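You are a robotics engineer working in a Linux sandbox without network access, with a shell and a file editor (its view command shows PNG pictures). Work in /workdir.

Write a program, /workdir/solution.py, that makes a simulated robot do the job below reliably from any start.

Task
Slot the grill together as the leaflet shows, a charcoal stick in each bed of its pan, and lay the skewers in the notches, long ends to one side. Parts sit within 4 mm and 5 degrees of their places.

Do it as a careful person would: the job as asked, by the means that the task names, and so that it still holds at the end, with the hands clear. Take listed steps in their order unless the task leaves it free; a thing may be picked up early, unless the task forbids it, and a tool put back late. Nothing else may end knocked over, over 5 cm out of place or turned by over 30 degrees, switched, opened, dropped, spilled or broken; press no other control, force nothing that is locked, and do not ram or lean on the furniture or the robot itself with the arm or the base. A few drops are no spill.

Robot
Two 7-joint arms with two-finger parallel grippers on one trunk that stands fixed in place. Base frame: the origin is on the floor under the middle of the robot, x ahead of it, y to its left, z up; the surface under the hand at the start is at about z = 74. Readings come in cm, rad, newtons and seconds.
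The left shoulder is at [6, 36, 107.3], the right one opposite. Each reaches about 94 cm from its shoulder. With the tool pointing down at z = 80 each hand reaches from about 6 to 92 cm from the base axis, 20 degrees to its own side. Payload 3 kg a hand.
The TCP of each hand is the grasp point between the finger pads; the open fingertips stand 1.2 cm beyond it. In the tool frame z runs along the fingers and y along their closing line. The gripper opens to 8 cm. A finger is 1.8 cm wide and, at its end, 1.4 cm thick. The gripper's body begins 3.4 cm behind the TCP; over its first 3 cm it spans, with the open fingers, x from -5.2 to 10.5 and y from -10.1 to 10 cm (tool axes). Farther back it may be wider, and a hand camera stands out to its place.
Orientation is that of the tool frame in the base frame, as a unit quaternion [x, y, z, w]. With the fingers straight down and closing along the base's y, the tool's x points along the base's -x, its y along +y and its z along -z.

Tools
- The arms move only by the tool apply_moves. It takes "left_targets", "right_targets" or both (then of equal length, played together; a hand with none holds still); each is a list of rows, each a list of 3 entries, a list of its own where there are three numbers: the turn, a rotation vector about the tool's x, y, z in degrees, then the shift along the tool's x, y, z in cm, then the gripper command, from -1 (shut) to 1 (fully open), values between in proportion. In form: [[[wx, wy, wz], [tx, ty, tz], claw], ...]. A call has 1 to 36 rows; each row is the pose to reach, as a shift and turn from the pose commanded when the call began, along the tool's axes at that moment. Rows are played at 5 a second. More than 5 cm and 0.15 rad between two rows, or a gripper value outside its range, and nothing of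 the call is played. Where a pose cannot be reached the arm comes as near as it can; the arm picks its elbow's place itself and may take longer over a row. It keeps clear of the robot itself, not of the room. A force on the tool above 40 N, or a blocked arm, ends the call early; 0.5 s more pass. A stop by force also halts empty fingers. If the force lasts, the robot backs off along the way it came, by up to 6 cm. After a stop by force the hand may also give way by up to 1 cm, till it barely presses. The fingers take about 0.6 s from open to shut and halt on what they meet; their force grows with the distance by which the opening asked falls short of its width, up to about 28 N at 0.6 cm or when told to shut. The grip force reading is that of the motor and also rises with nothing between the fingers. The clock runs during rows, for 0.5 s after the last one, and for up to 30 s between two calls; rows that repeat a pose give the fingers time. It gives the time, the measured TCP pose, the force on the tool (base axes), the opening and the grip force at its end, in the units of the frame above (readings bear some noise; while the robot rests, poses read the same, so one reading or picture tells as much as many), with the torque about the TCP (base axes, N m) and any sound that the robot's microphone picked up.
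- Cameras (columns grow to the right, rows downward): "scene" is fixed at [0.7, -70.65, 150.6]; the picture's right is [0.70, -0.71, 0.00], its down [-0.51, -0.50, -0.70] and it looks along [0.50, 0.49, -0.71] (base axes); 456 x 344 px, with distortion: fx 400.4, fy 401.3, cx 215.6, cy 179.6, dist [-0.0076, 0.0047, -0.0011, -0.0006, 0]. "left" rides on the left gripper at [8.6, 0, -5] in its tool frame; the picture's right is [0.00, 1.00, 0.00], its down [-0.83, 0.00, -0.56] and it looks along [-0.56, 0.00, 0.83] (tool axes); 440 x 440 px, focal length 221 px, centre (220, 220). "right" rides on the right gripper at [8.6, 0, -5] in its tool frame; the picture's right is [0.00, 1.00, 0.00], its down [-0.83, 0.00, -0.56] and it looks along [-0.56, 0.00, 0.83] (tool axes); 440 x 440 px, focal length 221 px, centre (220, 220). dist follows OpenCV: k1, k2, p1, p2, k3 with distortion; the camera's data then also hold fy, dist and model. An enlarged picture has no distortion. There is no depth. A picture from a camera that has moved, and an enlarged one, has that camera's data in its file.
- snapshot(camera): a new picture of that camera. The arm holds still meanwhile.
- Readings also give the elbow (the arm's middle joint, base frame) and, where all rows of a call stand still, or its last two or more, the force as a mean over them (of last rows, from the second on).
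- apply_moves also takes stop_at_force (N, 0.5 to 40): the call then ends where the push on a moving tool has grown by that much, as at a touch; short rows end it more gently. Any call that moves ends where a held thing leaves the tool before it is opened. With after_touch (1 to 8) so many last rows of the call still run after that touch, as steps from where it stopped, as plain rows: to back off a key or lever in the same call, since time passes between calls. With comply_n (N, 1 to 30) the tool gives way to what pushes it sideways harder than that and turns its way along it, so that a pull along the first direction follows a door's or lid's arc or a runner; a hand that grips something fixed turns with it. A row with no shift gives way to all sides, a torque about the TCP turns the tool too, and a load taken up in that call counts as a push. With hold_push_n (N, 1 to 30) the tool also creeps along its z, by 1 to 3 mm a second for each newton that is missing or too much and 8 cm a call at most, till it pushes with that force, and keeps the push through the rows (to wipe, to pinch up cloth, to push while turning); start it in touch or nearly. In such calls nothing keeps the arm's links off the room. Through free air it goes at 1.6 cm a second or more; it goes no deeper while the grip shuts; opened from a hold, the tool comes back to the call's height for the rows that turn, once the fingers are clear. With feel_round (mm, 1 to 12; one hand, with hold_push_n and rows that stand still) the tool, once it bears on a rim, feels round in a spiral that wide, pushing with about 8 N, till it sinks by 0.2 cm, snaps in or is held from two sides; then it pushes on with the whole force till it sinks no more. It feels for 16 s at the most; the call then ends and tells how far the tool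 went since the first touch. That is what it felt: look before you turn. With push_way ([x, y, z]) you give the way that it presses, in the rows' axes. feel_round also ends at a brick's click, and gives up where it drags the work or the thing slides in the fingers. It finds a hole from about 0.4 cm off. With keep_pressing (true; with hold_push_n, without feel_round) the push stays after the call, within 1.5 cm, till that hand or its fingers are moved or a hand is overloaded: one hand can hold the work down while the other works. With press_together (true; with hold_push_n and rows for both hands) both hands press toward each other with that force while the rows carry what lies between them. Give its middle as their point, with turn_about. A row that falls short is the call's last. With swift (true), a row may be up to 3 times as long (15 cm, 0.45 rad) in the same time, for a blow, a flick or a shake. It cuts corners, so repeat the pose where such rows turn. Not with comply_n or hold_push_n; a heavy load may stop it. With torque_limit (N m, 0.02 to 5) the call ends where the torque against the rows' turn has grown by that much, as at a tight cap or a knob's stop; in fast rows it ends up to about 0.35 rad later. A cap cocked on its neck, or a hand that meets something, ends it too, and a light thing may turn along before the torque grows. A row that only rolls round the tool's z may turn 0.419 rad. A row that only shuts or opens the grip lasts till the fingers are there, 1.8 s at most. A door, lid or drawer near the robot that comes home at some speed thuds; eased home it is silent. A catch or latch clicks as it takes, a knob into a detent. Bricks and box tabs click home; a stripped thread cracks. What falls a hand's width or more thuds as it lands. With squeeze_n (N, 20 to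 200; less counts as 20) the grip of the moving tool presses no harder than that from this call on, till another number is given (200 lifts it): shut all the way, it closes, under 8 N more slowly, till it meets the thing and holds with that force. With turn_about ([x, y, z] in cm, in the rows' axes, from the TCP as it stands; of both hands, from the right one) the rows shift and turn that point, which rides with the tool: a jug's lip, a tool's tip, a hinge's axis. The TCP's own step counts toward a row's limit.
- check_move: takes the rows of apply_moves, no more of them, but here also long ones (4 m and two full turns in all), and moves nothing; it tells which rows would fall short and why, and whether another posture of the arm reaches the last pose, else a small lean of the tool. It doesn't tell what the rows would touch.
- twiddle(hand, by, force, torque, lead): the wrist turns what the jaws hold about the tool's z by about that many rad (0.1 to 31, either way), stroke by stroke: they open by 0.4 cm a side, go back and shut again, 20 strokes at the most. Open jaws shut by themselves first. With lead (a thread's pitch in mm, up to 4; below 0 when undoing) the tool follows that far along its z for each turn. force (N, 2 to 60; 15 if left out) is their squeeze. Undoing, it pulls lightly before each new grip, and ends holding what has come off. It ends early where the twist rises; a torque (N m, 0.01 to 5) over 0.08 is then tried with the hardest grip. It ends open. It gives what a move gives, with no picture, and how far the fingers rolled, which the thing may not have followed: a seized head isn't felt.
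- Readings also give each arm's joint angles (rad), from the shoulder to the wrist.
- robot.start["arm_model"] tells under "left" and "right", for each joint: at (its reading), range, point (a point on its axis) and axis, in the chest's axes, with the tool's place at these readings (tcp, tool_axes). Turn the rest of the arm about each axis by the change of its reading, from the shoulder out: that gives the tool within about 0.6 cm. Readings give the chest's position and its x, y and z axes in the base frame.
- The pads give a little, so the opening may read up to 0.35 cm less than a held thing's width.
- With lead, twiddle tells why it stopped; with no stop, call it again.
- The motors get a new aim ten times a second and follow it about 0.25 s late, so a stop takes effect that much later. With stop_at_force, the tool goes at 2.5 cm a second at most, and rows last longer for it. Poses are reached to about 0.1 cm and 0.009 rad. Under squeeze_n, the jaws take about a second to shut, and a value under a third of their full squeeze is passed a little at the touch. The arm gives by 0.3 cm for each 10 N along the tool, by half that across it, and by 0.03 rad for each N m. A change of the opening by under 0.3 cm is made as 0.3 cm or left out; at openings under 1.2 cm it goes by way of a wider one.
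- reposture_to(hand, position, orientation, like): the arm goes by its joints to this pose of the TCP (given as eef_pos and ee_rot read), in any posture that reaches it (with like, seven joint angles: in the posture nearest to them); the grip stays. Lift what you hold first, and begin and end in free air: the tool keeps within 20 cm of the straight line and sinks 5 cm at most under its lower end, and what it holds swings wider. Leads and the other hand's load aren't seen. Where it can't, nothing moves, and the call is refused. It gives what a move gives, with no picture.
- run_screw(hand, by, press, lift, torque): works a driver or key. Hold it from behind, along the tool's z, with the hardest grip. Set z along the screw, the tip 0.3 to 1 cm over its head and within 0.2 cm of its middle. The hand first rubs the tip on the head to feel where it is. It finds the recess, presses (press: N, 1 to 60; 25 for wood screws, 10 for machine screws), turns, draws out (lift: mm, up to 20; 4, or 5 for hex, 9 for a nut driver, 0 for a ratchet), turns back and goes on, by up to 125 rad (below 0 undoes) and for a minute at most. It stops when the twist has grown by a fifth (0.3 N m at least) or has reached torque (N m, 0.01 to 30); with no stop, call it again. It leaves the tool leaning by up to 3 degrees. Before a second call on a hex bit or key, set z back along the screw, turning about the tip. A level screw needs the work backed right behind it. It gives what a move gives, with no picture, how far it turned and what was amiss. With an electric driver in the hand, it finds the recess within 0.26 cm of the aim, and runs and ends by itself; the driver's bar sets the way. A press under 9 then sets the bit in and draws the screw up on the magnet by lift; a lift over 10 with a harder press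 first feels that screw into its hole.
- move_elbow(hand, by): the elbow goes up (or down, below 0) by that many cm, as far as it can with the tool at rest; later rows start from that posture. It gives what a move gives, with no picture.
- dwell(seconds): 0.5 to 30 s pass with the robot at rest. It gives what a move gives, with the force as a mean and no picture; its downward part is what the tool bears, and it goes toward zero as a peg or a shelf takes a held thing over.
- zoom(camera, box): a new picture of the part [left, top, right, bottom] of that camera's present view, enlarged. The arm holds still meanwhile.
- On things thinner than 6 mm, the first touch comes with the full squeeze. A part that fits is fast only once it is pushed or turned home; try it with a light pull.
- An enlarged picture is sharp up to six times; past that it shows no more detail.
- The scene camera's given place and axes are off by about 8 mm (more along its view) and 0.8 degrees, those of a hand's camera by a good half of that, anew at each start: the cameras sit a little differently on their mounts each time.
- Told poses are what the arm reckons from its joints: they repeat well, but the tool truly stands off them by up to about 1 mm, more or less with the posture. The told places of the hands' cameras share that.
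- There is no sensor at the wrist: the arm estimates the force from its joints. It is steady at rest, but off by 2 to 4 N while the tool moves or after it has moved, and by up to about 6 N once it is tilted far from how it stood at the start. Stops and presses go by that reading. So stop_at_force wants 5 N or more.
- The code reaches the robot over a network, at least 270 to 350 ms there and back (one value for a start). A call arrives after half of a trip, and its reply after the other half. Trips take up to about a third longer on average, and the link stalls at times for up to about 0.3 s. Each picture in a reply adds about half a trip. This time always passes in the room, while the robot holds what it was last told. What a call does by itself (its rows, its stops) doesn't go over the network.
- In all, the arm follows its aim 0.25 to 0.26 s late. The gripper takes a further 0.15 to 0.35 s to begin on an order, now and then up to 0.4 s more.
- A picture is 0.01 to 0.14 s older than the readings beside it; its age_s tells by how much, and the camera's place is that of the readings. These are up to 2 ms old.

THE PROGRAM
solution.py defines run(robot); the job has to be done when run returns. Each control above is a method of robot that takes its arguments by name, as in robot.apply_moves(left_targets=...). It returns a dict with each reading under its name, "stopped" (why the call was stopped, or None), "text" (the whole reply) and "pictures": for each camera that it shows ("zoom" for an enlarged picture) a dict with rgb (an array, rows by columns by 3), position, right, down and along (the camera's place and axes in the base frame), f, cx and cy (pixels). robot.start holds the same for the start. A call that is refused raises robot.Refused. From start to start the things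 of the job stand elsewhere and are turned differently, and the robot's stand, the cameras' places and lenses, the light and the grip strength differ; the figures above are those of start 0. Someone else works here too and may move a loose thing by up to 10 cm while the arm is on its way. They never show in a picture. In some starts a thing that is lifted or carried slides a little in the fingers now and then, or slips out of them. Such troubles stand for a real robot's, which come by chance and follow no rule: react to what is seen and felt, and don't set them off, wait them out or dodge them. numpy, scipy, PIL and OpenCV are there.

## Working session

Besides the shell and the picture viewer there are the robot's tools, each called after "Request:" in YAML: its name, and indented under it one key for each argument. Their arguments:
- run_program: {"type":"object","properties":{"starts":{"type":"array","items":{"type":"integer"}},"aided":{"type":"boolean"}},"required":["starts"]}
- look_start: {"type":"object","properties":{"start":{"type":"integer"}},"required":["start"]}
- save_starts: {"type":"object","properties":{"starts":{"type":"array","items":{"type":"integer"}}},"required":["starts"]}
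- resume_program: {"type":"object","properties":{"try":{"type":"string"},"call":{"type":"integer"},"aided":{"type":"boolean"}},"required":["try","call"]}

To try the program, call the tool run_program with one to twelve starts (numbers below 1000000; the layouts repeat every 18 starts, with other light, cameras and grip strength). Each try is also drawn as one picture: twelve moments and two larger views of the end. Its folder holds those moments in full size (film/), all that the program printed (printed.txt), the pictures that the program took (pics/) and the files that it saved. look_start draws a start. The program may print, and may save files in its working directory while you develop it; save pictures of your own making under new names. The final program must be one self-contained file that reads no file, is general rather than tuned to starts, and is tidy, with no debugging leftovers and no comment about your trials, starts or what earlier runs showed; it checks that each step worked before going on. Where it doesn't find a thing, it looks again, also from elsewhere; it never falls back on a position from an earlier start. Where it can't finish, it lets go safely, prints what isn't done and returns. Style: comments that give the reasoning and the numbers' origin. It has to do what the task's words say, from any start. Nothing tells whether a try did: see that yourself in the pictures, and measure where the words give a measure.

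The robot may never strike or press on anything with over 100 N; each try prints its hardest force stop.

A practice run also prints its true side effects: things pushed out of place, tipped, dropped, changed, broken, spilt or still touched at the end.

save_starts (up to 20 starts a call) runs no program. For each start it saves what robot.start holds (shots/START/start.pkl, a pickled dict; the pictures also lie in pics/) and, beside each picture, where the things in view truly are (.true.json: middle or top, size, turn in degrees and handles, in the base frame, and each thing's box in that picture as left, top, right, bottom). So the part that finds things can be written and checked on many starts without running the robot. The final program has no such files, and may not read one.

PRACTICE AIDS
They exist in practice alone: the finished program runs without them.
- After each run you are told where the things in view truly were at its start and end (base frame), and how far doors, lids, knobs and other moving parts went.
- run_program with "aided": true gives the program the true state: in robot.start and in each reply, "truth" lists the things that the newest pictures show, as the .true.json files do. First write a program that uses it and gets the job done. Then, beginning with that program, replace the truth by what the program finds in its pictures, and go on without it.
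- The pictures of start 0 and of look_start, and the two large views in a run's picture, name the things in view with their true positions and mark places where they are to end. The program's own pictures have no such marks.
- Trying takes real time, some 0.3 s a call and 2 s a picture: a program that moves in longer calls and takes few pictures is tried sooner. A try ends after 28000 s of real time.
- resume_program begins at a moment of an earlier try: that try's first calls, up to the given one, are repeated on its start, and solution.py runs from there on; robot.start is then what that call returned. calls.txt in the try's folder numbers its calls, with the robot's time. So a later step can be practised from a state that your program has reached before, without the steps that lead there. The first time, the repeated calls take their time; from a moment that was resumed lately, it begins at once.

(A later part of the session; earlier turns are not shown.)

```bash
cd /workdir && cat src/c_view.py src/d_world.py
```

```text
# ---------------------------------------------------------------- pictures

# Colours as ranges of lightness, red over green, and green over blue. All three are logarithms
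# relative to the table's wood in the same camera, which cancels exposure and colour cast.
COLOURS = {
    "wood": ((-0.6, 0.4), (-0.08, 0.07), (-0.14, 0.13)),
    "black": ((-9, -0.66), (-0.3, 0.04), (-0.5, -0.08)),
    "grey": ((-0.7, 0.8), (-0.24, -0.05), (-0.4, -0.16)),
    "white": ((-0.2, 0.8), (-0.24, -0.05), (-0.45, -0.16)),
    "brown": ((-9, -0.1), (0.06, 9), (-0.3, 9)),
    "meat": ((-0.6, 9), (0.03, 9), (-0.4, -0.08)),
    "stalk": ((-0.45, 9), (-0.32, -0.1), (-0.13, 9)),
    "green": ((-9, 0.1), (-9, -0.19), (-0.28, 9)),
}
COLOUR_SOFTNESS = 0.2, 0.04, 0.06


def tints(logs):
    return np.stack([logs.mean(-1), logs[..., 0] - logs[..., 1], logs[..., 1] - logs[..., 2]], -1)


def wood_colour(views):
    """The commonest warm colour of the table in front of the robot, as logarithms."""
    spots = lattice(np.arange(45, 85), np.arange(-45, 50), TABLE)
    logs = np.log(np.vstack([view.sample(view.rgb, spots)[0][view.frames(view.project(spots))]
                             for view in views]) + 4)
    warmth = logs[:, 0] - logs[:, 2]
    colour = np.median(logs[warmth > np.median(warmth)], 0)
    for _ in range(8):
        weights = np.exp(-0.5 * np.square(tints(logs - colour) / COLOUR_SOFTNESS).sum(1))
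        colour = weights @ logs / weights.sum()
    return colour


class View:
    """A picture with the pose of its camera (x right, y down, z along the view)."""

    def __init__(self, picture, camera, hand=join([]), wood=None):
        self.rgb = np.asarray(picture["rgb"], np.float32)
        self.focal = picture["f"]
        self.centre = np.array([picture["cx"], picture["cy"]]) - 0.5
        self.size = np.array(self.rgb.shape[1::-1])
        self.camera = camera
        self.hand = hand
        self.wood = wood
        self.maps = {}
        # The root evens out the grain and brings up edges in dark places.
        self.tones = np.sqrt(self.rgb * 255)

    @property
    def eye(self):
        return self.camera[:3, 3]

    def project(self, points):
        local = (points - self.eye) @ self.camera[:3, :3]
        return local[..., :2] / np.maximum(local[..., 2:], 0.5) * self.focal + self.centre

    def frames(self, pixels, margin=0):
        return ((pixels >= margin) & (pixels <= self.size - 1 - margin)).all(-1)

    def at_height(self, pixels, height):
        rays = np.c_[(pixels - self.centre) / self.focal, np.ones(len(pixels))]
        rays = rays @ self.camera[:3, :3].T
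        return self.eye + rays * (height - self.eye[2]) / np.minimum(rays[:, 2:], -0.01)

    def sample(self, image, points):
        """The image's values where the points appear, and which of them are in the picture."""
        pixels = self.project(points)
        columns, rows = np.moveaxis(np.clip(pixels + 0.5, 0, self.size - 1).astype(int), -1, 0)
        return image[rows, columns], self.frames(pixels)

    def colour_map(self, colour):
        """How well each pixel has that colour, from 0 to 1."""
        if colour not in self.maps:
            tint = tints(np.log(cv2.GaussianBlur(self.rgb, (0, 0), 0.6) + 4) - self.wood)
            low, high = np.transpose(COLOURS[colour])
            inside = np.minimum(tint - low, high - tint) / COLOUR_SOFTNESS + 0.5
            self.maps[colour] = np.clip(inside, 0, 1).prod(2).astype(np.float32)
        return self.maps[colour]

    def uncovered(self, solid):
        """The pixels that show neither the solid nor the camera's own hand."""
        mask = np.ones(self.rgb.shape[:2], np.uint8)
        boxes = carry(join([solid, self.hand]), CUBE)
        for corners in boxes[((boxes - self.eye) @ self.camera[:3, 2]).max(1) > 0.5]:
            outline = cv2.convexHull(np.rint(self.project(corners)).astype(np.int32))
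            cv2.fillConvexPoly(mask, outline, 0)
        return cv2.erode(mask, None)

    def visible_edges(self, pose, edges, solid, most=500):
        """Those edge samples of a thing at pose that this view shows past the solid."""
        placed = carry_edges(pose, edges)
        sight = unit(self.eye - placed[:, :3])
        facing = (placed[:, 6:12].reshape(-1, 2, 3) * sight[:, None]).sum(2) > 0
        shown = np.where(placed[:, 12] > 0, facing.any(1), facing.sum(1) == 1)
        shown &= abs((sight * placed[:, 3:6]).sum(1)) < 0.97
        shown &= self.frames(self.project(placed[:, :3]), 5)
        shown[shown] = ~hidden(placed[shown, :3], self.eye, join([solid, self.hand]))
        chosen = np.flatnonzero(shown)
        return edges[chosen[np.linspace(0, len(chosen) - 1, min(most, len(chosen))).astype(int)]]

    def contrast_across(self, pose, edges, reach):
        """For each edge sample: the contrast at half-pixel offsets across its picture, out to
        reach, and how many pixels it moves that way for each unit of a step of the pose."""
        def pixels_at(step):
            return self.project(carry(pose @ steps_to_poses(step), edges[:, :3]))

        pixels = pixels_at(np.zeros(6))
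        along = unit(self.project(carry(pose, edges[:, :3] + 0.01 * edges[:, 3:6])) - pixels)
        across = along[:, ::-1] * [-1, 1]
        rates = ((pixels_at(0.01 * np.eye(6)) - pixels) * across).sum(2).T / 0.01
        offsets = np.arange(-2 * reach - 6, 2 * reach + 7) / 2
        line = pixels[:, None] + offsets[:, None] * across[:, None]
        tones = sum(cv2.remap(self.tones, (line + k * along[:, None]).astype(np.float32), None,
                              cv2.INTER_LINEAR, borderMode=cv2.BORDER_REPLICATE)
                    for k in (-2, -1, 0, 1, 2)) / 5
        slope = gaussian_filter1d(tones, 1.6, axis=1, order=1)[:, 6:-6]
        return 2 * norm(slope, axis=2), rates


def best_step(contrast, rates, spread, prior, rng):
    """The step that puts most edge samples on contrast, by a search from blurred to sharp."""
    merit = np.log(contrast / (contrast + 6) + 1e-3)
    middle, rows = contrast.shape[1] // 2, np.arange(len(rates))
    steps = np.vstack([np.zeros(6), rng.normal(size=(3000, 6)) * spread])
    for blur in (6, 4, 2.5, 1.5, 1, 0.6):
        # Peaks are widened, not averaged: an average would favour cluttered places.
        bell = -np.square(np.arange(-int(5 * blur), int(5 * blur) + 1) / 2 / blur) / 2
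        widened = np.exp(grey_dilation(merit, structure=bell[None]))
        columns = np.clip(np.rint(2 * steps @ rates.T).astype(int) + middle, 0, 2 * middle)
        score = widened[rows, columns].mean(1) - 0.001 * prior(steps)
        best = steps[np.argsort(-score)[:100]]
        scatter = inv(rates.T @ rates / len(rates) / (0.35 * blur) ** 2 + np.diag(4 / spread ** 2))
        jitter = rng.normal(size=(1400, 6)) @ np.linalg.cholesky(scatter).T
        steps = np.vstack([best, np.repeat(best, 14, 0) + jitter])
    return best[0]


def nearest_peaks(contrast):
    """The offset in pixels of each row's likeliest peak, and whether it has one."""
    middle = contrast.shape[1] // 2
    before, here, after = contrast[:, :-2], contrast[:, 1:-1], contrast[:, 2:]
    offsets = np.arange(1 - middle, middle) / 2
    merit = ((here >= before) & (here > after)) * np.sqrt(here) * np.exp(-offsets ** 2 / 6)
    at = np.arange(len(contrast)), merit.argmax(1)
    bend = np.minimum(before[at] - 2 * here[at] + after[at], -1e-6)
    # A contrast of 3 is about twice what the grain of a plain surface gives.
    found = (merit[at] > 0) & (here[at] > 3)
    return (offsets[at[1]] + 0.25 * (before[at] - after[at]) / bend) * found, found


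def fit_edges(pose, spread, sights):
    """Fits a model to pictures. spread is the doubt about pose, as a step in its own axes;
    sights(pose) gives the views with the edge samples that each shows.

    Returns the pose and the share of the samples that lie on an edge of the picture.
    """
    first, spread, rng = pose, np.maximum(spread, 1e-3), np.random.default_rng(0)

    def measure(reach):
        parts = [view.contrast_across(pose, edges, reach) for view, edges in seen if len(edges)]
        return [np.vstack(column) for column in zip(*parts)]

    for scale in (1, 0.4, 0, 0, 0):
        seen = sights(pose)
        if sum(len(edges) for _, edges in seen) < 12:
            return first, 0.0
        gone = step_between(first, pose)
        contrast, rates = measure(4)
        if scale:
            reach = np.clip(3 * scale * np.percentile(norm(rates * spread, axis=1), 90), 6, 80)
            step = best_step(*measure(int(reach)), scale * spread,
                             lambda steps: (((gone + steps) / spread) ** 2).sum(1), rng)
        else:
            offsets, found = nearest_peaks(contrast)
            step = np.zeros(6)
            for _ in range(6):
                # Cauchy weights; neighbouring samples share their errors, hence the 0.2.
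                weights = 0.2 * found / (0.5 + (offsets - rates @ step) ** 2)
                normal = rates.T @ (rates * weights[:, None]) + np.diag(spread ** -2.0)
                step = np.linalg.solve(normal, rates.T @ (weights * offsets) - gone / spread ** 2)
        pose = pose @ steps_to_poses(step)
    return pose, np.mean(found & (abs(offsets - rates @ step) < 1))


def colour_share(colour, points, views, masks, doubt=1e-6):
    """How well points have a colour, as the mean of the views that show them, and how many do.
    With doubt, a point counts for less the fewer views show it."""
    total = count = 0
    for view, mask in zip(views, masks):
        value, framed = view.sample(np.where(mask, view.colour_map(colour), -1), points)
        shown = framed & (value >= 0)
        total, count = total + value * shown, count + shown
    return total / (count + doubt), count


def likeness(shape, poses, views, masks):
    """How well the pictures have the shape's colours at each of these poses; 1 at the most."""
    score = sum(weight * colour_share(colour, carry(poses, points), views, masks, 0.2)[0].mean(-1)
                for colour, weight, points in shape.patches)
    return score / sum(max(weight, 0) for _, weight, _ in shape.patches)


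def likeliest_pose(shape, rests, views, masks, allowed, rng):
    """Searches for a shape that lies as one of the rests, shifted and turned on the table.

    Guesses put a point of its first patch on a pixel of that colour; the best ones are bred.
    """
    colour, _, points = shape.patches[0]
    guesses = []
    for rest, (view, mask) in itertools.product(rests, zip(views, masks)):
        pixels = np.argwhere(view.colour_map(colour) * mask > 0.5)[:, ::-1]
        if len(pixels):
            count = 60000 // (len(rests) * len(views))
            poses = spin(rng.uniform(0, 360, count)) @ rest
            anchors = carry(poses, rng.choice(points, (count, 1)))[:, 0]
            spots = view.at_height(rng.choice(pixels, count), anchors[:, 2:])
            poses[:, :3, 3] += spots - anchors
            agreed = colour_share(colour, spots, views, masks)[0] > 0.4
            guesses.append(poses[agreed & allowed(poses[:, :3, 3])])
    poses = rng.permutation(join(guesses))[:12000]
    if not len(poses):
        return None
    degrees_per_cm = 57 / norm(shape.corners, axis=1).max()
    for scatter in (1.2, 0.8, 0.5, 0.3, 0.15, 0):
        best = poses[np.argsort(-likeness(shape, poses, views, masks))[:150]]
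        steps = rng.normal(size=(1500, 6)) * scatter * np.array([1, 1, 0, 0, 0, degrees_per_cm])
        poses = np.repeat(best, 10, 0)
        poses[:, :3, :3] = steps_to_poses(steps)[:, :3, :3] @ poses[:, :3, :3]
        poses[:, :3, 3] += steps[:, :3]
        poses = join([best, poses[allowed(poses[:, :3, 3])]])
    return best[0]


# The hand camera as the robot's description gives it, in the tool frame.
CAMERA_MOUNT = shift(8.6, 0, -5) @ turn(y=-34.2) @ turn(z=90)
# Edges of a finger that this camera sees (x, y outward from the pad's face, z), and the palm's.
FINGER_EDGES = [
    ((1.09, 0.06, -0.574), (1.113, 0.672, -0.591)), ((1.036, 0.807, -0.45), (1.033, 0.811, 0.8)),
    ((0.776, 0.108, 1.122), (0.891, 0.718, 1.047)), ((1.024, 1.295, -0.45), (1.012, 1.295, 0.749)),
    ((-0.628, 0.076, -0.567), (-0.618, 0.578, -0.585)),
    ((1.047, 1.466, -0.661), (1.172, 2.246, -2.024)),
    ((-0.709, 0.717, -0.669), (-0.781, 1.186, -1.476)),
    ((1.186, 2.35, -2.254), (1.166, 2.357, -3.003))]
PALM_EDGE = (1.645, -5, -3.377), (1.645, 5, -3.377)


def true_mount(pictures):
    """Where a hand camera sits in the tool frame, from (picture, opening) pairs of the fingers."""
    seen = []
    for picture, opening in pictures:
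        lines = [(np.array(line) + [0, opening / 2, 0]) * [1, side, 1]
                 for line in FINGER_EDGES for side in (1, -1)]
        edges = np.vstack([edge(*line, spacing=norm(line[1] - line[0]) / 8) for line in lines]
                          + [edge(*PALM_EDGE, spacing=0.25)])
        seen.append((View(picture, np.eye(4)), carry_edges(inv(CAMERA_MOUNT), edges)))

    def sights(pose):
        return [(view, edges[view.frames(view.project(carry(pose, edges[:, :3])), 5)])
                for view, edges in seen]

    # The description has the mounts off by a good half of 8 mm and 0.8 degrees, most along the view.
    error, support = max((fit_edges(shift(z=depth), [0.35, 0.35, 0.45, 0.3, 0.3, 0.3], sights)
                          for depth in (-0.8, 0, 0.8)), key=lambda fit: fit[1])
    return CAMERA_MOUNT @ inv(error), support


# ---------------------------------------------------------------- what stands where

class Thing:
    """A shape at a pose. It rides with its parent (the base, the holder or a hand), if any."""

    def __init__(self, shape, pose, parent=None):
        self.shape, self.parent = shape, parent
        self.pose = pose
        self.failed = []

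    @property
    def pose(self):
        return self.parent.pose @ self.local if self.parent else self.local

    @pose.setter
    def pose(self, pose):
        self.local = inv(self.parent.pose) @ pose if self.parent else pose

    @property
    def solid(self):
        return self.pose @ self.shape.solid

    def attach(self, parent):
        pose = self.pose
        self.parent = parent
        self.pose = pose


def assembled(shape, parts):
    """One shape of a thing and of the (shape, pose) parts that ride with it."""
    members = [(shape, np.eye(4))] + parts
    return Shape(shape.name, join([pose @ member.solid for member, pose in members]),
                 np.vstack([carry_edges(pose, member.edges) for member, pose in members]),
                 [(colour, weight, carry(pose, points)) for member, pose in members
                  for colour, weight, points in member.patches],
                 join([pose @ member.core for member, pose in members]))


def levelled(pose):
    """The pose rolled about its x until its y is level."""
    return pose @ turn(x=-np.degrees(np.arctan2(pose[2, 1], pose[2, 2])))


def lying_spread(shape):
    """The doubt about a thing that was seen lying there; a skewer may lean on the board's edge."""
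    if shape is SKEWER:
        return np.array([0.4, 0.3, 0.12, 0.01, 2, 2])
    swing = 40 / np.ptp(shape.corners[:, 0])
    return np.array([0.4, 0.4, 0.02 if shape is STICK else 0.1, 0.1, 0.1, swing])


# What the job has. Large things come first, since what is found is left out of later searches.
INVENTORY = [(BASE, 1), (LEAFLET, 1), (HOLDER, 1), (PAN, 1), (TRAY, 1), (SKEWER, 7), (STICK, 4)]
SMALL = SKEWER, STICK
# How far a part that was let go may have settled from where it was held.
SETTLED = [0.3, 0.3, 0.2, 1.5, 1.5, 1.5]
TABLE_SOLID = box((0, 130), 100, (TABLE - 5, TABLE))


class World:
    """The things found so far, and the finding and measuring of them in pictures."""

    def __init__(self):
        self.things = []
        self.footholds = np.zeros((0, 2), np.float32)
        self.rng = np.random.default_rng(0)

    def all(self, shape):
        return [thing for thing in self.things if thing.shape is shape]

    @property
    def base(self):
        return next(iter(self.all(BASE)), None)

    def riders(self, thing):
        return [other for other in self.things if other.parent is thing]

    def group(self, thing):
        return [thing, *self.riders(thing)]

    def solid(self, *without):
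        """Everything but these things, their riders, and what is in a hand."""
        return join([thing.solid for thing in self.things
                     if thing not in without and thing.parent not in without
                     and not isinstance(thing.parent, Arm)])

    def whole(self, thing):
        return assembled(thing.shape, [(rider.shape, rider.local) for rider in self.riders(thing)])

    def inside_table(self, place):
        """How far a place lies inside the ring of places where things stood, all on the table."""
        outline = cv2.convexHull(self.footholds)
        return cv2.pointPolygonTest(outline, (float(place[0]), float(place[1])), True)

    def fit(self, shape, pose, spread, views, others):
        """The pose that fits the pictures' edges, and the share of the edges that they show."""
        def sights(guess):
            solid = join([others, guess @ shape.core])
            return [(view, view.visible_edges(guess, shape.edges, solid, 900 // len(views)))
                    for view in views]

        pose, support = fit_edges(pose, np.array(spread, float), sights)
        return levelled(pose) if shape.name == SKEWER.name else pose, support

    def floor(self, places):
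        """The height of what lies under these places: the table, or the skewer board on it."""
        on_board = [(abs(carry(inv(board.solid[0]), places)[:, :2]) < 1).all(1)
                    for board in self.all(TRAY)]
        return TABLE + sum(on_board, np.zeros(len(places)))

    def lying(self, shape, pose):
        """The pose made level and set down."""
        floor = self.floor(pose[None, :3, 3])[0] if shape in SMALL else TABLE
        return shift(*pose[:2, 3], floor + shape.rest) @ spin(heading(pose[:3, 0]))

    def sight(self, thing, views, spread):
        """The pose in which the views show a thing with its riders, or None if they do not."""
        guess = thing.pose if thing.parent else self.lying(thing.shape, thing.pose)
        loads = [other.solid for other in self.things
                 if isinstance(other.parent, Arm) and other is not thing]
        shape, others = self.whole(thing), join([self.solid(thing), *loads])
        best, bar = None, 0.5
        # After a middling fit it may be farther off than thought, but that has to fit much better.
        for scale in (1, 3):
            pose, support = self.fit(shape, guess, np.multiply(spread, scale), views, others)
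            if support > bar:
                best, bar = pose, support + 0.12
            if bar > 0.9:
                break
            bar = max(bar, 0.62)
        return best

    def measure(self, thing, views, spread):
        pose = self.sight(thing, views, spread)
        if pose is None:
            raise Trouble(f"the {thing.shape.name} is not where it should be")
        thing.pose = pose

    def masks(self, views, *without):
        return [view.uncovered(self.solid(*without, *self.all(TRAY))) for view in views]

    def confirm(self, shape, guess, views, *without):
        """The pose near a guess that both edges and colours bear out, or None. Since strong edges
        nearby can draw a fit away, a second one keeps close to the guess."""
        masks, best, bar = self.masks(views, *without), None, 1.15
        for scale in (1, 0.2):
            pose, support = self.fit(shape, guess, scale * lying_spread(shape), views,
                                     self.solid(*without))
            like = likeness(shape, pose, views, masks)
            if min(like, support) > 0.45 and like + support > bar:
                best, bar = pose, like + support
        return best

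    def search(self, shape, views, *without):
        """The pose of a shape among the things not yet known, or None."""
        rests = [shift(z=TABLE + board + shape.rest) for board in range(1 + (shape in SMALL))]
        masks, refuted = self.masks(views, *without), []

        def allowed(places):
            # Nearer than 22 cm stands the robot itself.
            tests = [places[:, 0] > 22, norm(places[:, :2], axis=1) < 130]
            if shape in SMALL:
                tests.append(abs(places[:, 2] - shape.rest - self.floor(places)) < 0.5)
            return np.all(tests + [norm(places - place, axis=1) > 3 for place in refuted], 0)

        for _ in range(3):
            guess = likeliest_pose(shape, rests, views, masks, allowed, self.rng)
            if guess is None:
                break
            pose = self.confirm(shape, guess, views, *without)
            if pose is not None:
                return pose
            refuted.append(guess[:3, 3])
        return None

    def check_grill(self, views):
        """Checks the parts on the grill. A close look has told their places better than a survey
        does, so they count as moved only if they are far off."""
        for thing in self.riders(self.base) if self.base else []:
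            pose = self.sight(thing, views, SETTLED)

    def take_stock(self, views):
        """Checks what is known and looks for what is not; returns the names of what is missing."""
        for thing in [thing for thing in self.things if thing.parent is None]:
            if self.riders(thing):
                pose = self.sight(thing, views, lying_spread(thing.shape))
                if pose is None:
                    pose = self.search(self.whole(thing), views, thing)
                if pose is not None:
                    thing.pose = pose
            elif thing.shape is not HOLDER:
                pose = self.confirm(thing.shape, self.lying(thing.shape, thing.pose), views, thing)
                if pose is None:
                    self.things.remove(thing)
                else:
                    thing.pose = pose
        self.check_grill(views)
        missing = []
        for shape, count in INVENTORY:
            parts = HOLDER_PLACES if shape is HOLDER else []
            while len(self.all(shape)) < count:
                pose = self.search(assembled(shape, parts) if parts else shape, views)
                if pose is None:
                    missing.append(shape.name)
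                    break
                thing = Thing(shape, pose)
                self.things += [thing] + [Thing(part, pose @ place, thing) for part, place in parts]
                # What is large stands on the table with all of its foot; a skewer may overhang.
                foot = carry(pose, shape.corners * (shape is not SKEWER))[:, :2]
                self.footholds = np.vstack([self.footholds, foot], dtype=np.float32)
        return missing
```

```bash
cd /workdir && cat src/e_arm.py src/f_plan.py
```

```text
# ---------------------------------------------------------------- the arms

# The left arm's links from its wrist's middle, with x toward the hand, level, and toward the
# elbow. y runs inward along the wrist's hinge, to the side from which the forearm holds it.
WRIST_LINK = box((0, 9), 4.6, 4.6)
WRIST = box(5, (-4.8, 13), 5)
FOREARM = join([box((0, 24), (3, 13), 4.5, turn(y=-12)), box((22, 44), 6, (-11, 6), turn(y=-12))])


class Arm:
    """One arm with its gripper and its camera. pose is where its tool stands."""

    def __init__(self, robot, side):
        self.robot, self.side = robot, side
        self.outward = 1 if side == "left" else -1
        self.shoulder = np.array([6, 36 * self.outward, 107.3])
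        self.mount, self.wood = CAMERA_MOUNT, None
        # What it holds, by which grip, and that thing as it was before it was taken.
        self.held = self.grip = self.origin = None
        self.pose = self.read(robot.start)
        self.gap = 8

    def read(self, reply):
        """Notes the opening in a reply and returns the tool's pose in it."""
        self.opening = reply[f"{self.side}_opening"]
        pose = shift(*reply[f"{self.side}_eef_pos"])
        pose[:3, :3] = Rotation.from_quat(reply[f"{self.side}_ee_rot"]).as_matrix()
        return pose

    def joints(self, poses):
        """Wrist and elbow for these tool poses, the elbow being up.

        By the arm's model, the wrist lies 20.7 behind the TCP and 8.8 beside the tool's axis, and
        the upper arm and the forearm are 32.66 and 39.28 long.
        """
        axis, back = poses[..., :3, 2], self.shoulder - poses[..., :3, 3]
        wrist = poses[..., :3, 3] - 20.7 * axis + 8.8 * unit(back - axis * dot(back, axis)[..., None])
        span = norm(wrist - self.shoulder, axis=-1, keepdims=True)
        ahead = (wrist - self.shoulder) / span
        along = np.minimum((span ** 2 + 32.66 ** 2 - 39.28 ** 2) / (2 * span), 32.66)
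        rise = np.sqrt(np.maximum(32.66 ** 2 - along ** 2, 0))
        return wrist, self.shoulder + along * ahead + rise * unit(UP - ahead * ahead[..., 2:])

    def polar(self, poses):
        """Poses as azimuth, radius and height from the shoulder, the tool's tilt about the radius
        and across it, and its twist. Straight lines in these keep the wrist in its range."""
        offset = poses[..., :3, 3] - self.shoulder
        local = spin(-heading(offset)) @ poses @ DOWN
        axis = local[..., :3, 2]
        tilt = unit(np.cross(UP, axis)) * np.degrees(np.arccos(np.clip(axis[..., 2:], -1, 1)))
        twist = heading((steps_to_poses(np.concatenate([0 * tilt, -tilt], -1)) @ local)[..., :3, 0])
        # The last joint turns by 164 degrees either way from a twist of 45 degrees inward.
        middle = -45 * self.outward
        return np.stack([heading(offset), norm(offset[..., :2], axis=-1), offset[..., 2],
                         tilt[..., 0], tilt[..., 1], (twist - middle + 180) % 360 - 180 + middle], -1)

    def from_polar(self, polar):
        return (shift(*self.shoulder) @ spin(polar[..., 0])
                @ steps_to_poses(polar[..., [1, 1, 2, 3, 4, 4]] * [1, 0, 1, 1, 1, 0])
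                @ spin(polar[..., 5]) @ DOWN)

    def between(self, start, end, shares):
        first, last = self.polar(np.array([start, end]))
        return self.from_polar(first + np.multiply.outer(shares, last - first))

    def strain(self, poses):
        """0 for poses in easy reach, rising toward the arm's limits, and infinite past them."""
        wrist, elbow = self.joints(poses)
        span, polar = norm(wrist - self.shoulder, axis=-1), self.polar(poses)
        bend = np.degrees(np.arccos(np.clip(dot(unit(wrist - elbow), poses[..., :3, 2]), -1, 1)))
        twist = abs(polar[..., 5] + 45 * self.outward) + abs(polar[..., 3])
        # The joints' ranges let the wrist come 21.3 to 71.9 from the shoulder.
        # Far across the chest, the arm would get in the way of the other one.
        room = np.stack([(71.6 - span) / 1.5, (span - 22.5) / 3, (bend - 10) / 15, (156 - twist) / 15,
                         (72 + polar[..., 0] * self.outward) / 15])
        return np.where(room < 0, np.inf, np.maximum(1 - room, 0) ** 2).sum(0)

    def solid(self, poses, gap, loaded=True):
        """The arm at all of these poses, with what it holds."""
        poses = np.reshape(poses, (-1, 4, 4))
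        wrist, elbow = self.joints(poses)
        load = self.held.local @ self.held.shape.solid if self.held and loaded else join([])
        hinge = np.cross(poses[:, :3, 2], wrist - elbow)
        mirror = np.diag([1, self.outward, 1, 1])
        to_hand = (poses @ shift(z=-20.7))[:, :3, 3] - wrist
        return join([swept(poses, join([hand_solid(gap), box(4.5, 4.5, (-26, -10)), load])),
                     swept(frames(wrist, to_hand, np.cross(poses[:, :3, 2], to_hand)), WRIST_LINK),
                     swept(frames(wrist, np.cross(hinge, UP), hinge), mirror @ WRIST),
                     swept(frames(wrist, elbow - wrist, hinge), mirror @ FOREARM)])

    def play(self, poses, **options):
        rows = [[step[3:].tolist(), step[:3].tolist(), self.gap / 4 - 1]
                for step in (step_between(self.pose, pose) for pose in poses)]
        try:
            reply = self.robot.apply_moves(**{f"{self.side}_targets": rows}, **options)
        except self.robot.Refused as refusal:
            raise Trouble(f"the {self.side} arm refused a move ({refusal})") from refusal
        measured = self.read(reply)
        # The readings scatter by more than the arm misses its aim, so the aim is kept if it is near.
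        self.pose = poses[-1] if close(poses[-1], measured, 0.15, 0.5) else measured
        return reply["stopped"]

    def move(self, goal, gently=False):
        """Goes to the goal, easing in and out. A gentle move ends at a touch; returns whether the
        tool got there, which any other move has to."""
        stride, swing = (0.6, 2) if gently else (4.5, 8)
        probe = self.between(self.pose, goal, np.linspace(0, 1, 21))
        steps = np.array([step_between(*pair) for pair in zip(probe, probe[1:])])
        effort = 20 * max(norm(steps[:, :3], axis=1).max() / stride,
                          norm(steps[:, 3:], axis=1).max() / swing)
        calls = int(effort / 21) + 1
        # The eased profile peaks at 1.5 times its mean speed.
        shares = np.linspace(0, 1, int(1.5 * effort / calls) + 4)[1:]
        shares = shares ** 2 * (3 - 2 * shares)
        start = self.pose
        for call in range(calls):
            # The force reading is off by up to 4 N in motion; twice that is a real touch.
            stopped = self.play(self.between(start, goal, (call + shares) / calls),
                                **({"stop_at_force": 8} if gently else {}))
            if stopped:
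                break
        if self.lost_hold():
            raise Trouble(f"the {self.held.shape.name} slipped out of the fingers")
        if gently:
            return close(self.pose, goal, 0.35, 2)
        if stopped or not close(self.pose, goal, 1, 4):
            raise Trouble(f"the {self.side} arm did not get where it was sent")
        return True

    def lost_hold(self):
        return self.held and self.opening < self.grip.width / 2

    def set_gap(self, gap):
        self.gap = gap
        self.play([self.pose] * 2)

    def picture(self, window=None):
        if window is None:
            return self.robot.snapshot(camera=self.side)["pictures"][self.side]
        return self.robot.zoom(camera=self.side, box=list(map(float, window)))["pictures"]["zoom"]

    def look(self, in_the_way=join([]), at=None):
        """A view through the hand's camera, enlarged round the points at, if any."""
        window = None
        if at is not None:
            local = carry(inv(self.pose @ self.mount), at)
            pixels = 220 + 221 * local[:, :2] / local[:, 2:]
            half = min(220, np.ptp(pixels, axis=0).max() / 2 + 15)
            middle = np.clip((pixels.min(0) + pixels.max(0)) / 2, half, 440 - half)
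            window = np.r_[middle - half, middle + half]
        picture = self.picture(window)
        camera = shift(*picture["position"])
        camera[:3, :3] = Rotation.from_matrix(
            np.transpose([picture["right"], picture["down"], picture["along"]])).as_matrix()
        self.pose = camera @ inv(CAMERA_MOUNT)
        fingers_and_palm = self.pose @ hand_solid(self.opening)[:7]
        return View(picture, self.pose @ self.mount, join([fingers_and_palm, in_the_way]), self.wood)

    def calibrate(self):
        """Finds the camera's true mount from pictures of the open and the shut fingers."""
        pictures = []
        for gap, windows in ((0, [(130, 260, 310, 440)]),
                             (8, [(0, 260, 180, 440), (260, 260, 440, 440)])):
            self.set_gap(gap)
            pictures += [(self.picture(window), self.opening) for window in windows]
        mount, support = true_mount(pictures)
        if support > 0.7:
            self.mount = mount

    def camera_at(self, x, y, z, yaw, pitch):
        """The tool pose that puts the camera there; y and yaw count toward this arm's side."""
        return (shift(x, y * self.outward, z) @ turn(z=yaw * self.outward) @ DOWN @ turn(y=pitch)
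                @ shift(*-CAMERA_MOUNT[:3, 3]))


# ---------------------------------------------------------------- planning

# pick and hold are the tool's pose in the thing's frame as the fingers come and once they are shut.
# gap is the opening on the way, width the opening on the thing, cost how awkward the grip is.
Grip = namedtuple("Grip", "pick hold gap width cost")
Plan = namedtuple("Plan", "cost arm thing grip target")


def release_gap(grip):
    """Just enough to let go: in the pan's outer beds the fingers have no more room."""
    return max(grip.width + 0.5, 1.5)


def on_grill(tool):
    """Whether a tool that lets go in this pose does so on the grill, not on the table."""
    return tool[2, 3] > TABLE + 6


def grips(shape, spots, gap, width, back=0, pitches=(), rolls=(), skews=(), flipped=0):
    """Grips at spots, each (frame with y along the closing line, cost), with the TCP that far back.

    The hand may pitch about the closing line. It may also come rolled about a round thing or
    skewed to a light one, which then turns into line as the fingers shut.
    """
    found = []
    for (spot, cost), flip, pitch, roll, skew in itertools.product(
            spots, (0, 1), *([0, *both(*angles)] for angles in (pitches, rolls, skews))):
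        tool = turn(z=180 * flip) @ DOWN @ turn(y=pitch) @ shift(z=-back)
        if clearance(spot @ tool @ hand_solid(gap)[6:], shape.solid) > 0.15:
            found.append(Grip(spot @ turn(z=skew) @ turn(x=roll) @ tool, spot @ tool,
                              min(8, gap + abs(skew) * width / 60), width,
                              cost + flip * flipped + abs(pitch) / 8 + abs(roll) / 6 + abs(skew) / 5))
    return found


STALK_SPOTS = [(shift(6.3), 0), (shift(7.5), 0.7), (shift(9), 2.5), (shift(11), 5),
               (shift(-5.1) @ turn(z=180), 4)]
GRIPS = {
    # By a slotted block, across it.
    BASE: grips(BASE, [(shift(x, 0, 3.1) @ turn(z=90), 0) for x in SLOTS], 5.2, 3.6),
    # Plates by their faces, over their middle of mass and as deep as the palm allows.
    END_PLATE: grips(END_PLATE, [(shift(z=7), 0), (shift(z=7.3), 1)], 1.8, 0.28, pitches=(5, 10)),
    SIDE_PLATE: grips(SIDE_PLATE, [(shift(z=5.4), 0), (shift(z=6), 1)], 1.8, 0.28, pitches=(5, 10)),
    # By a long wall, with the fingertips just over the middle ridge.
    PAN: grips(PAN, [(shift(0, y, z), cost) for y in both(3.85) for z, cost in ((2.5, 0), (2.7, 1))],
               2, 0.28, pitches=(5, 10)),
    # By its sides, in a bed with a narrow opening; or, only to lay it down elsewhere, by its ends.
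    STICK: grips(STICK, [(shift(x), abs(x)) for x in (0, 1.1, -1.1, 2.2, -2.2)], 5.2, 3.3, 0.62,
                 pitches=(8, 16, 23, 28, 33, 40), skews=(12, 25, 35))
    + grips(STICK, [(shift(), 3)], 3.8, 3.3, 0.62, pitches=(8, 16))
    + grips(STICK, [(shift(y=y) @ turn(z=90), 2 + abs(y)) for y in (0, 0.8, -0.8)], 8, 6.5, 0.4,
            pitches=(10, 20, 30, 40)),
    # By the stalk, since the meat would keep a dent; best with the meat under the camera.
    # The more the hand is rolled, the shallower and narrower it has to grip to stay off the table.
    SKEWER: [grip for gap, back, rolls, extra in
             ((2.6, 0.4, (8,), 0), (1.7, 0.7, (8, 16), 1.5), (1.6, 0.82, (20,), 3))
             for grip in grips(SKEWER, [(spot, cost + extra) for spot, cost in STALK_SPOTS], gap, 0.7,
                               back, pitches=(8, 16, 25), rolls=rolls, skews=(15,), flipped=3)],
}
PLATES = END_PLATE, SIDE_PLATE
# From 8 cm short of a grip, the thing is in the middle of the hand camera's picture.
STAND_OFF = shift(z=-8)
# The room that a moving arm keeps; the survey's errors are a few mm.
MARGIN = 2
# Rather than follow a plan that costs over EASY, the thing is laid down and taken anew.
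EASY, HARD = 7, 30


def leaflet_steps(long_ends):
    """The parts in the leaflet's order, each with its places in the frame of the grill's base.

    The slots' floor is 1.6 high. The end plates' cut-outs are 7 above that and take the pan's tabs
    (2.1 above its bottom); their slits are 7.5 above it and meet those of the side plates (2.5).
    """
    return [(END_PLATE, [shift(x, 0, 1.6) @ turn(z=90) for x in SLOTS]),
            (PAN, [shift(z=6.5)]),
            (STICK, [shift(x, 0, 8.4) @ turn(z=90) for x in BEDS]),
            (SIDE_PLATE, [shift(0, y, 6.6) for y in SLITS]),
            (SKEWER, [shift(x, 0, 13.64) @ turn(z=90 * long_ends) for x in NOTCHES])]


def either_way(shape, pose):
    """The poses in which the shape fills the same place."""
    return pose @ spin([0] if shape is SKEWER else [0, 180])


class Planner:
    """Chooses grips, free spots, viewpoints and paths that are in reach and touch nothing."""

    def __init__(self, world, arms):
        self.world, self.arms = world, arms

    def crowding(self, arm, pose, gap, thing, support, reserved):
        """The cost of the hand's way to a grip or a release: it may come close to the table and
        to what supports the thing, and should keep away from all else."""
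        solid = arm.solid(pose @ np.array([shift(z=-back) for back in (0, 2, 4, 6, 8)]), gap, False)
        # The fingertips are rounded, so the corners of their boxes may dip into the table a little.
        height = clearance(solid, TABLE_SOLID)
        tight = join(other.solid for other in support if other is not thing)
        if height < -0.08 or clearance(solid, tight) < 0.04:
            return np.inf
        room = clearance(solid, join([self.world.solid(thing, *support), reserved]))
        return 4 * max(1.2 - room, 0) ** 2 + 20 * max(0.05 - height, 0) if room > 0.25 else np.inf

    def taking(self, arm, thing, grip, reserved=join([])):
        on_board = self.world.all(TRAY) if self.world.floor(thing.pose[None, :3, 3]) > TABLE else []
        support = self.world.group(thing.parent) if thing.parent else on_board
        return self.crowding(arm, thing.pose @ grip.pick, grip.gap, thing, support, reserved)

    def reaching(self, arm, drops):
        return arm.strain(drops) + arm.strain(shift(z=7) @ drops)

    def leaving(self, arm, thing, grip, drop):
        support = self.world.group(self.world.base) if on_grill(drop) else []
        return self.crowding(arm, drop, release_gap(grip), thing, support, join([]))

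    def options(self, things):
        """(cost, arm, thing, grip) for the grips on these things, the cheapest first. A grip that
        has failed on a thing costs more each time."""
        options = []
        for thing, arm in itertools.product(things, self.arms):
            if arm.held is thing:
                options.append((0, arm, thing, arm.grip._replace(hold=inv(thing.local))))
            elif not isinstance(thing.parent, Arm):
                choice = GRIPS[thing.shape]
                picks = thing.pose @ stack(grip.pick for grip in choice)
                strains = arm.strain(picks) + arm.strain(picks @ STAND_OFF)
                options += [(grip.cost + strain + 1.5 * thing.failed.count(id(grip)), arm, thing, grip)
                            for grip, strain in zip(choice, strains)]
        return sorted(options, key=lambda option: option[0])

    def plan(self, things, targets, costs=0, limit=HARD, reserved=join([])):
        """The cheapest way, under limit, to bring one of these like things to one of the targets
        (with their own costs) in one grip; or None."""
        best = None
        for cost, arm, thing, grip in self.options(things):
            if cost + np.min(costs) >= limit:
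                break
            drops = targets @ grip.hold
            # Other things being equal, the way is short and the wrist turns little.
            way = arm.polar(drops) - arm.polar(thing.pose @ grip.pick)
            totals = cost + costs + self.reaching(arm, drops) + abs(way) @ [2, 2, 0, 0, 0, 1] / 1000
            if totals.min() < limit and arm.held is not thing:
                totals += self.taking(arm, thing, grip, reserved)
            for k in np.argsort(totals)[:20]:
                if totals[k] < limit:
                    total = totals[k] + self.leaving(arm, thing, grip, drops[k])
                    if total < limit:
                        best, limit = Plan(total, arm, thing, grip, targets[k]), total
        return best

    def easiest(self, thing, limit, reserved=join([])):
        """The cost of the easiest grip on a thing, or limit if that is less."""
        for cost, arm, _, grip in self.options([thing]):
            if cost < limit:
                limit = min(limit, cost + self.taking(arm, thing, grip, reserved))
        return limit

    def walled_in(self, thing, reserved):
        """Whether a thing will be much harder to take once the reserved room is built up."""
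        limit = max(self.easiest(thing, HARD) + 2, 4)
        return limit < HARD and self.easiest(thing, limit, reserved) == limit

    def free_spots(self, thing, reserved):
        """Poses in which a thing could lie on the table, each with a cost for want of room."""
        others = join([self.world.solid(thing), reserved])
        spots, costs = [], []
        for place in lattice(np.arange(30, 85, 3), np.arange(-51, 52, 3), TABLE + thing.shape.rest):
            inside = self.world.inside_table(place)
            if inside > 1 and clearance(box(1, 1, 1, shift(*place)), others) > 2:
                for spot in shift(*place) @ spin(np.arange(0, 360, 30)):
                    room = clearance(spot @ thing.shape.solid, others)
                    if room > 2:
                        spots.append(spot)
                        costs.append(5 - room + max(5 - inside, 0) / 4)
        return stack(spots), np.array(costs)

    def detour(self, thing, targets, reserved):
        """A plan that lays a thing on a free spot from which it can be brought to a target."""
        spots, costs = self.free_spots(thing, reserved)
        # Only spots count from which an arm that gets to the target can take the thing plainly.
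        choice = sorted(GRIPS[thing.shape], key=lambda grip: grip.cost)
        drops = swept(targets, stack(grip.hold for grip in choice if grip.cost < 3))
        costs = costs + norm(spots[:, :3, 3] - thing.pose[:3, 3], axis=1) / 30 + np.min(
            [arm.strain(spots @ choice[0].hold) + self.reaching(arm, drops).min() for arm in self.arms], 0)
        for _ in range(12):
            chosen = np.argsort(costs)[:400]
            plan = self.plan([thing], spots[chosen], costs[chosen]) if len(chosen) else None
            if not plan:
                break
            laid = Thing(thing.shape, plan.target)
            if (self.plan([laid], targets, limit=EASY, reserved=reserved)
                    and not self.walled_in(laid, reserved)):
                return plan
            costs[norm(spots[:, :3, 3] - plan.target[:3, 3], axis=1) < 5] += 1.5
        return None

    def serves(self, arm, shape, place):
        """Whether the arm easily gets such a part to that place. Plates cannot be laid down for
        the other hand to take, so it has to reach one of them, too."""
        easy = [grip for grip in GRIPS[shape] if grip.cost < 1.1]
        strains = self.reaching(arm, swept(either_way(shape, place), stack(grip.hold for grip in easy)))
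        if shape in PLATES:
            plates = stack(plate.pose for plate in self.world.all(shape))
            strains += arm.strain(swept(plates, stack(grip.pick for grip in easy))).min(initial=np.inf)
        return strains.min() < 1

    def workable(self, base_pose):
        return all(any(self.serves(arm, shape, base_pose @ place) for arm in self.arms)
                   for shape, places in leaflet_steps(self.long_ends(base_pose)) for place in places)

    def long_ends(self, base_pose):
        """The side of the base (along its y) that faces the arm nearest to the skewers."""
        skewers = np.mean([skewer.pose[:3, 3] for skewer in self.world.all(SKEWER)] or [UP], 0)
        arm = min(self.arms, key=lambda arm: norm(arm.shoulder - skewers))
        return 1 if (arm.shoulder - base_pose[:3, 3]) @ base_pose[:3, 1] > 0 else -1

    def better_stands(self, base):
        """Poses close to the base's own in which all of the grill is in reach, with their costs."""
        others = self.world.solid(base)
        changes = lattice(np.arange(-15, 16, 1.5), np.arange(-15, 16, 1.5), np.arange(-90, 91, 10))
        # Its ends go 0.25 cm for each degree.
        costs = norm(changes * [1, 1, 0.25], axis=1) / 3
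        found = []
        for k in np.argsort(costs):
            pose = shift(*changes[k, :2]) @ base.pose @ turn(z=changes[k, 2])
            room = clearance(pose @ BASE.solid, others)
            ends = carry(pose, lattice(both(13), both(6), 0))
            if room > 1 and min(map(self.world.inside_table, ends)) > 0 and self.workable(pose):
                found.append((pose, costs[k] + max(3 - room, 0)))
                if len(found) == 20:
                    break
        return stack(pose for pose, _ in found), np.array([cost for _, cost in found])

    def obstacles(self, arm):
        other, = (each for each in self.arms if each is not arm)
        return join([TABLE_SOLID, self.world.solid(), other.solid(other.pose, other.gap)])

    def clear_of_all(self, arm, pose):
        """The pose raised till the arm and its load are free by the margin."""
        obstacles = self.obstacles(arm)
        return next((raised for raised in (shift(z=rise) @ pose for rise in np.arange(2, 12, 0.5))
                     if clearance(arm.solid(raised, arm.gap), obstacles) >= MARGIN), shift(z=12) @ pose)

    def within_reach(self, arm, pose, height):
        """The pose at that height, drawn in or pushed out as far as the arm's reach asks."""
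        polar = arm.polar(pose)
        polar[2] = height - arm.shoulder[2]
        poses = arm.from_polar(polar + np.outer([0, *both(*range(1, 16))], np.eye(6)[1]))
        return poses[np.isfinite(arm.strain(poses)).argmax()]

    def path(self, arm, goal, lowest):
        """Waypoints up, across at the lowest clear height from lowest on, and down to the goal;
        none if there is no clear way."""
        obstacles = self.obstacles(arm)
        room = min(MARGIN, clearance(arm.solid([arm.pose, goal], arm.gap), obstacles)) - 0.3
        for height in np.arange(max(lowest, min(arm.pose[2, 3], goal[2, 3])), 124, 2.5):
            tops = [self.within_reach(arm, end, max(height, end[2, 3])) for end in (arm.pose, goal)]
            points = [arm.pose, *tops, goal]
            legs = [arm.between(*pair, np.linspace(0, 1, count))
                    for pair, count in zip(zip(points, points[1:]), (8, 40, 8))]
            if all(clearance(arm.solid(leg, arm.gap), obstacles) >= room for leg in legs):
                return [end for start, end in zip(points, points[1:-1])
                        if not close(start, end, 0.3, 1) and not close(end, goal, 0.3, 1)] + [goal]
        return []

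    def viewpoint(self, arm, thing, pose):
        """A pose from which the arm's camera has a free, slanting view of a plate's face."""
        obstacles, middle = self.obstacles(arm), (pose @ shift(z=4))[:3, 3]
        other, = (each for each in self.arms if each is not arm)
        points = carry(pose, thing.shape.edges[::8, :3])
        angles = lattice(np.arange(0, 360, 10), (28, 36, 45), (26, 32, 38, 44))
        # The camera looks 34 degrees off the fingers; the plate is to be 8 below the picture's middle.
        poses = np.array([shift(*middle) @ turn(z=azimuth) @ turn(y=elevation) @ shift(-distance)
                          @ turn(y=-elevation) @ DOWN @ turn(y=elevation - 48)
                          @ shift(*-CAMERA_MOUNT[:3, 3]) for azimuth, elevation, distance in angles])
        eyes = (poses @ arm.mount)[:, :3, 3]
        facing = abs(unit(eyes - middle) @ pose[:3, 1])
        costs = arm.strain(poses) + 4 * (1 - facing) + angles[:, 2] / 30
        best, limit = None, 8
        for k in np.argsort(costs):
            if costs[k] >= limit:
                break
            solid = arm.solid(poses[k], arm.gap)
            if (clearance(solid, obstacles) > 3
                    and clearance(solid, other.solid([other.pose, shift(z=-8) @ other.pose], 8)) > 4):
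                cost = costs[k] + 5 * hidden(points, eyes[k], obstacles).mean()
                if cost < limit and self.path(arm, poses[k], 0):
                    best, limit = poses[k], cost
        if best is None:
            raise Trouble(f"no place to see the {thing.shape.name} from")
        return best
```

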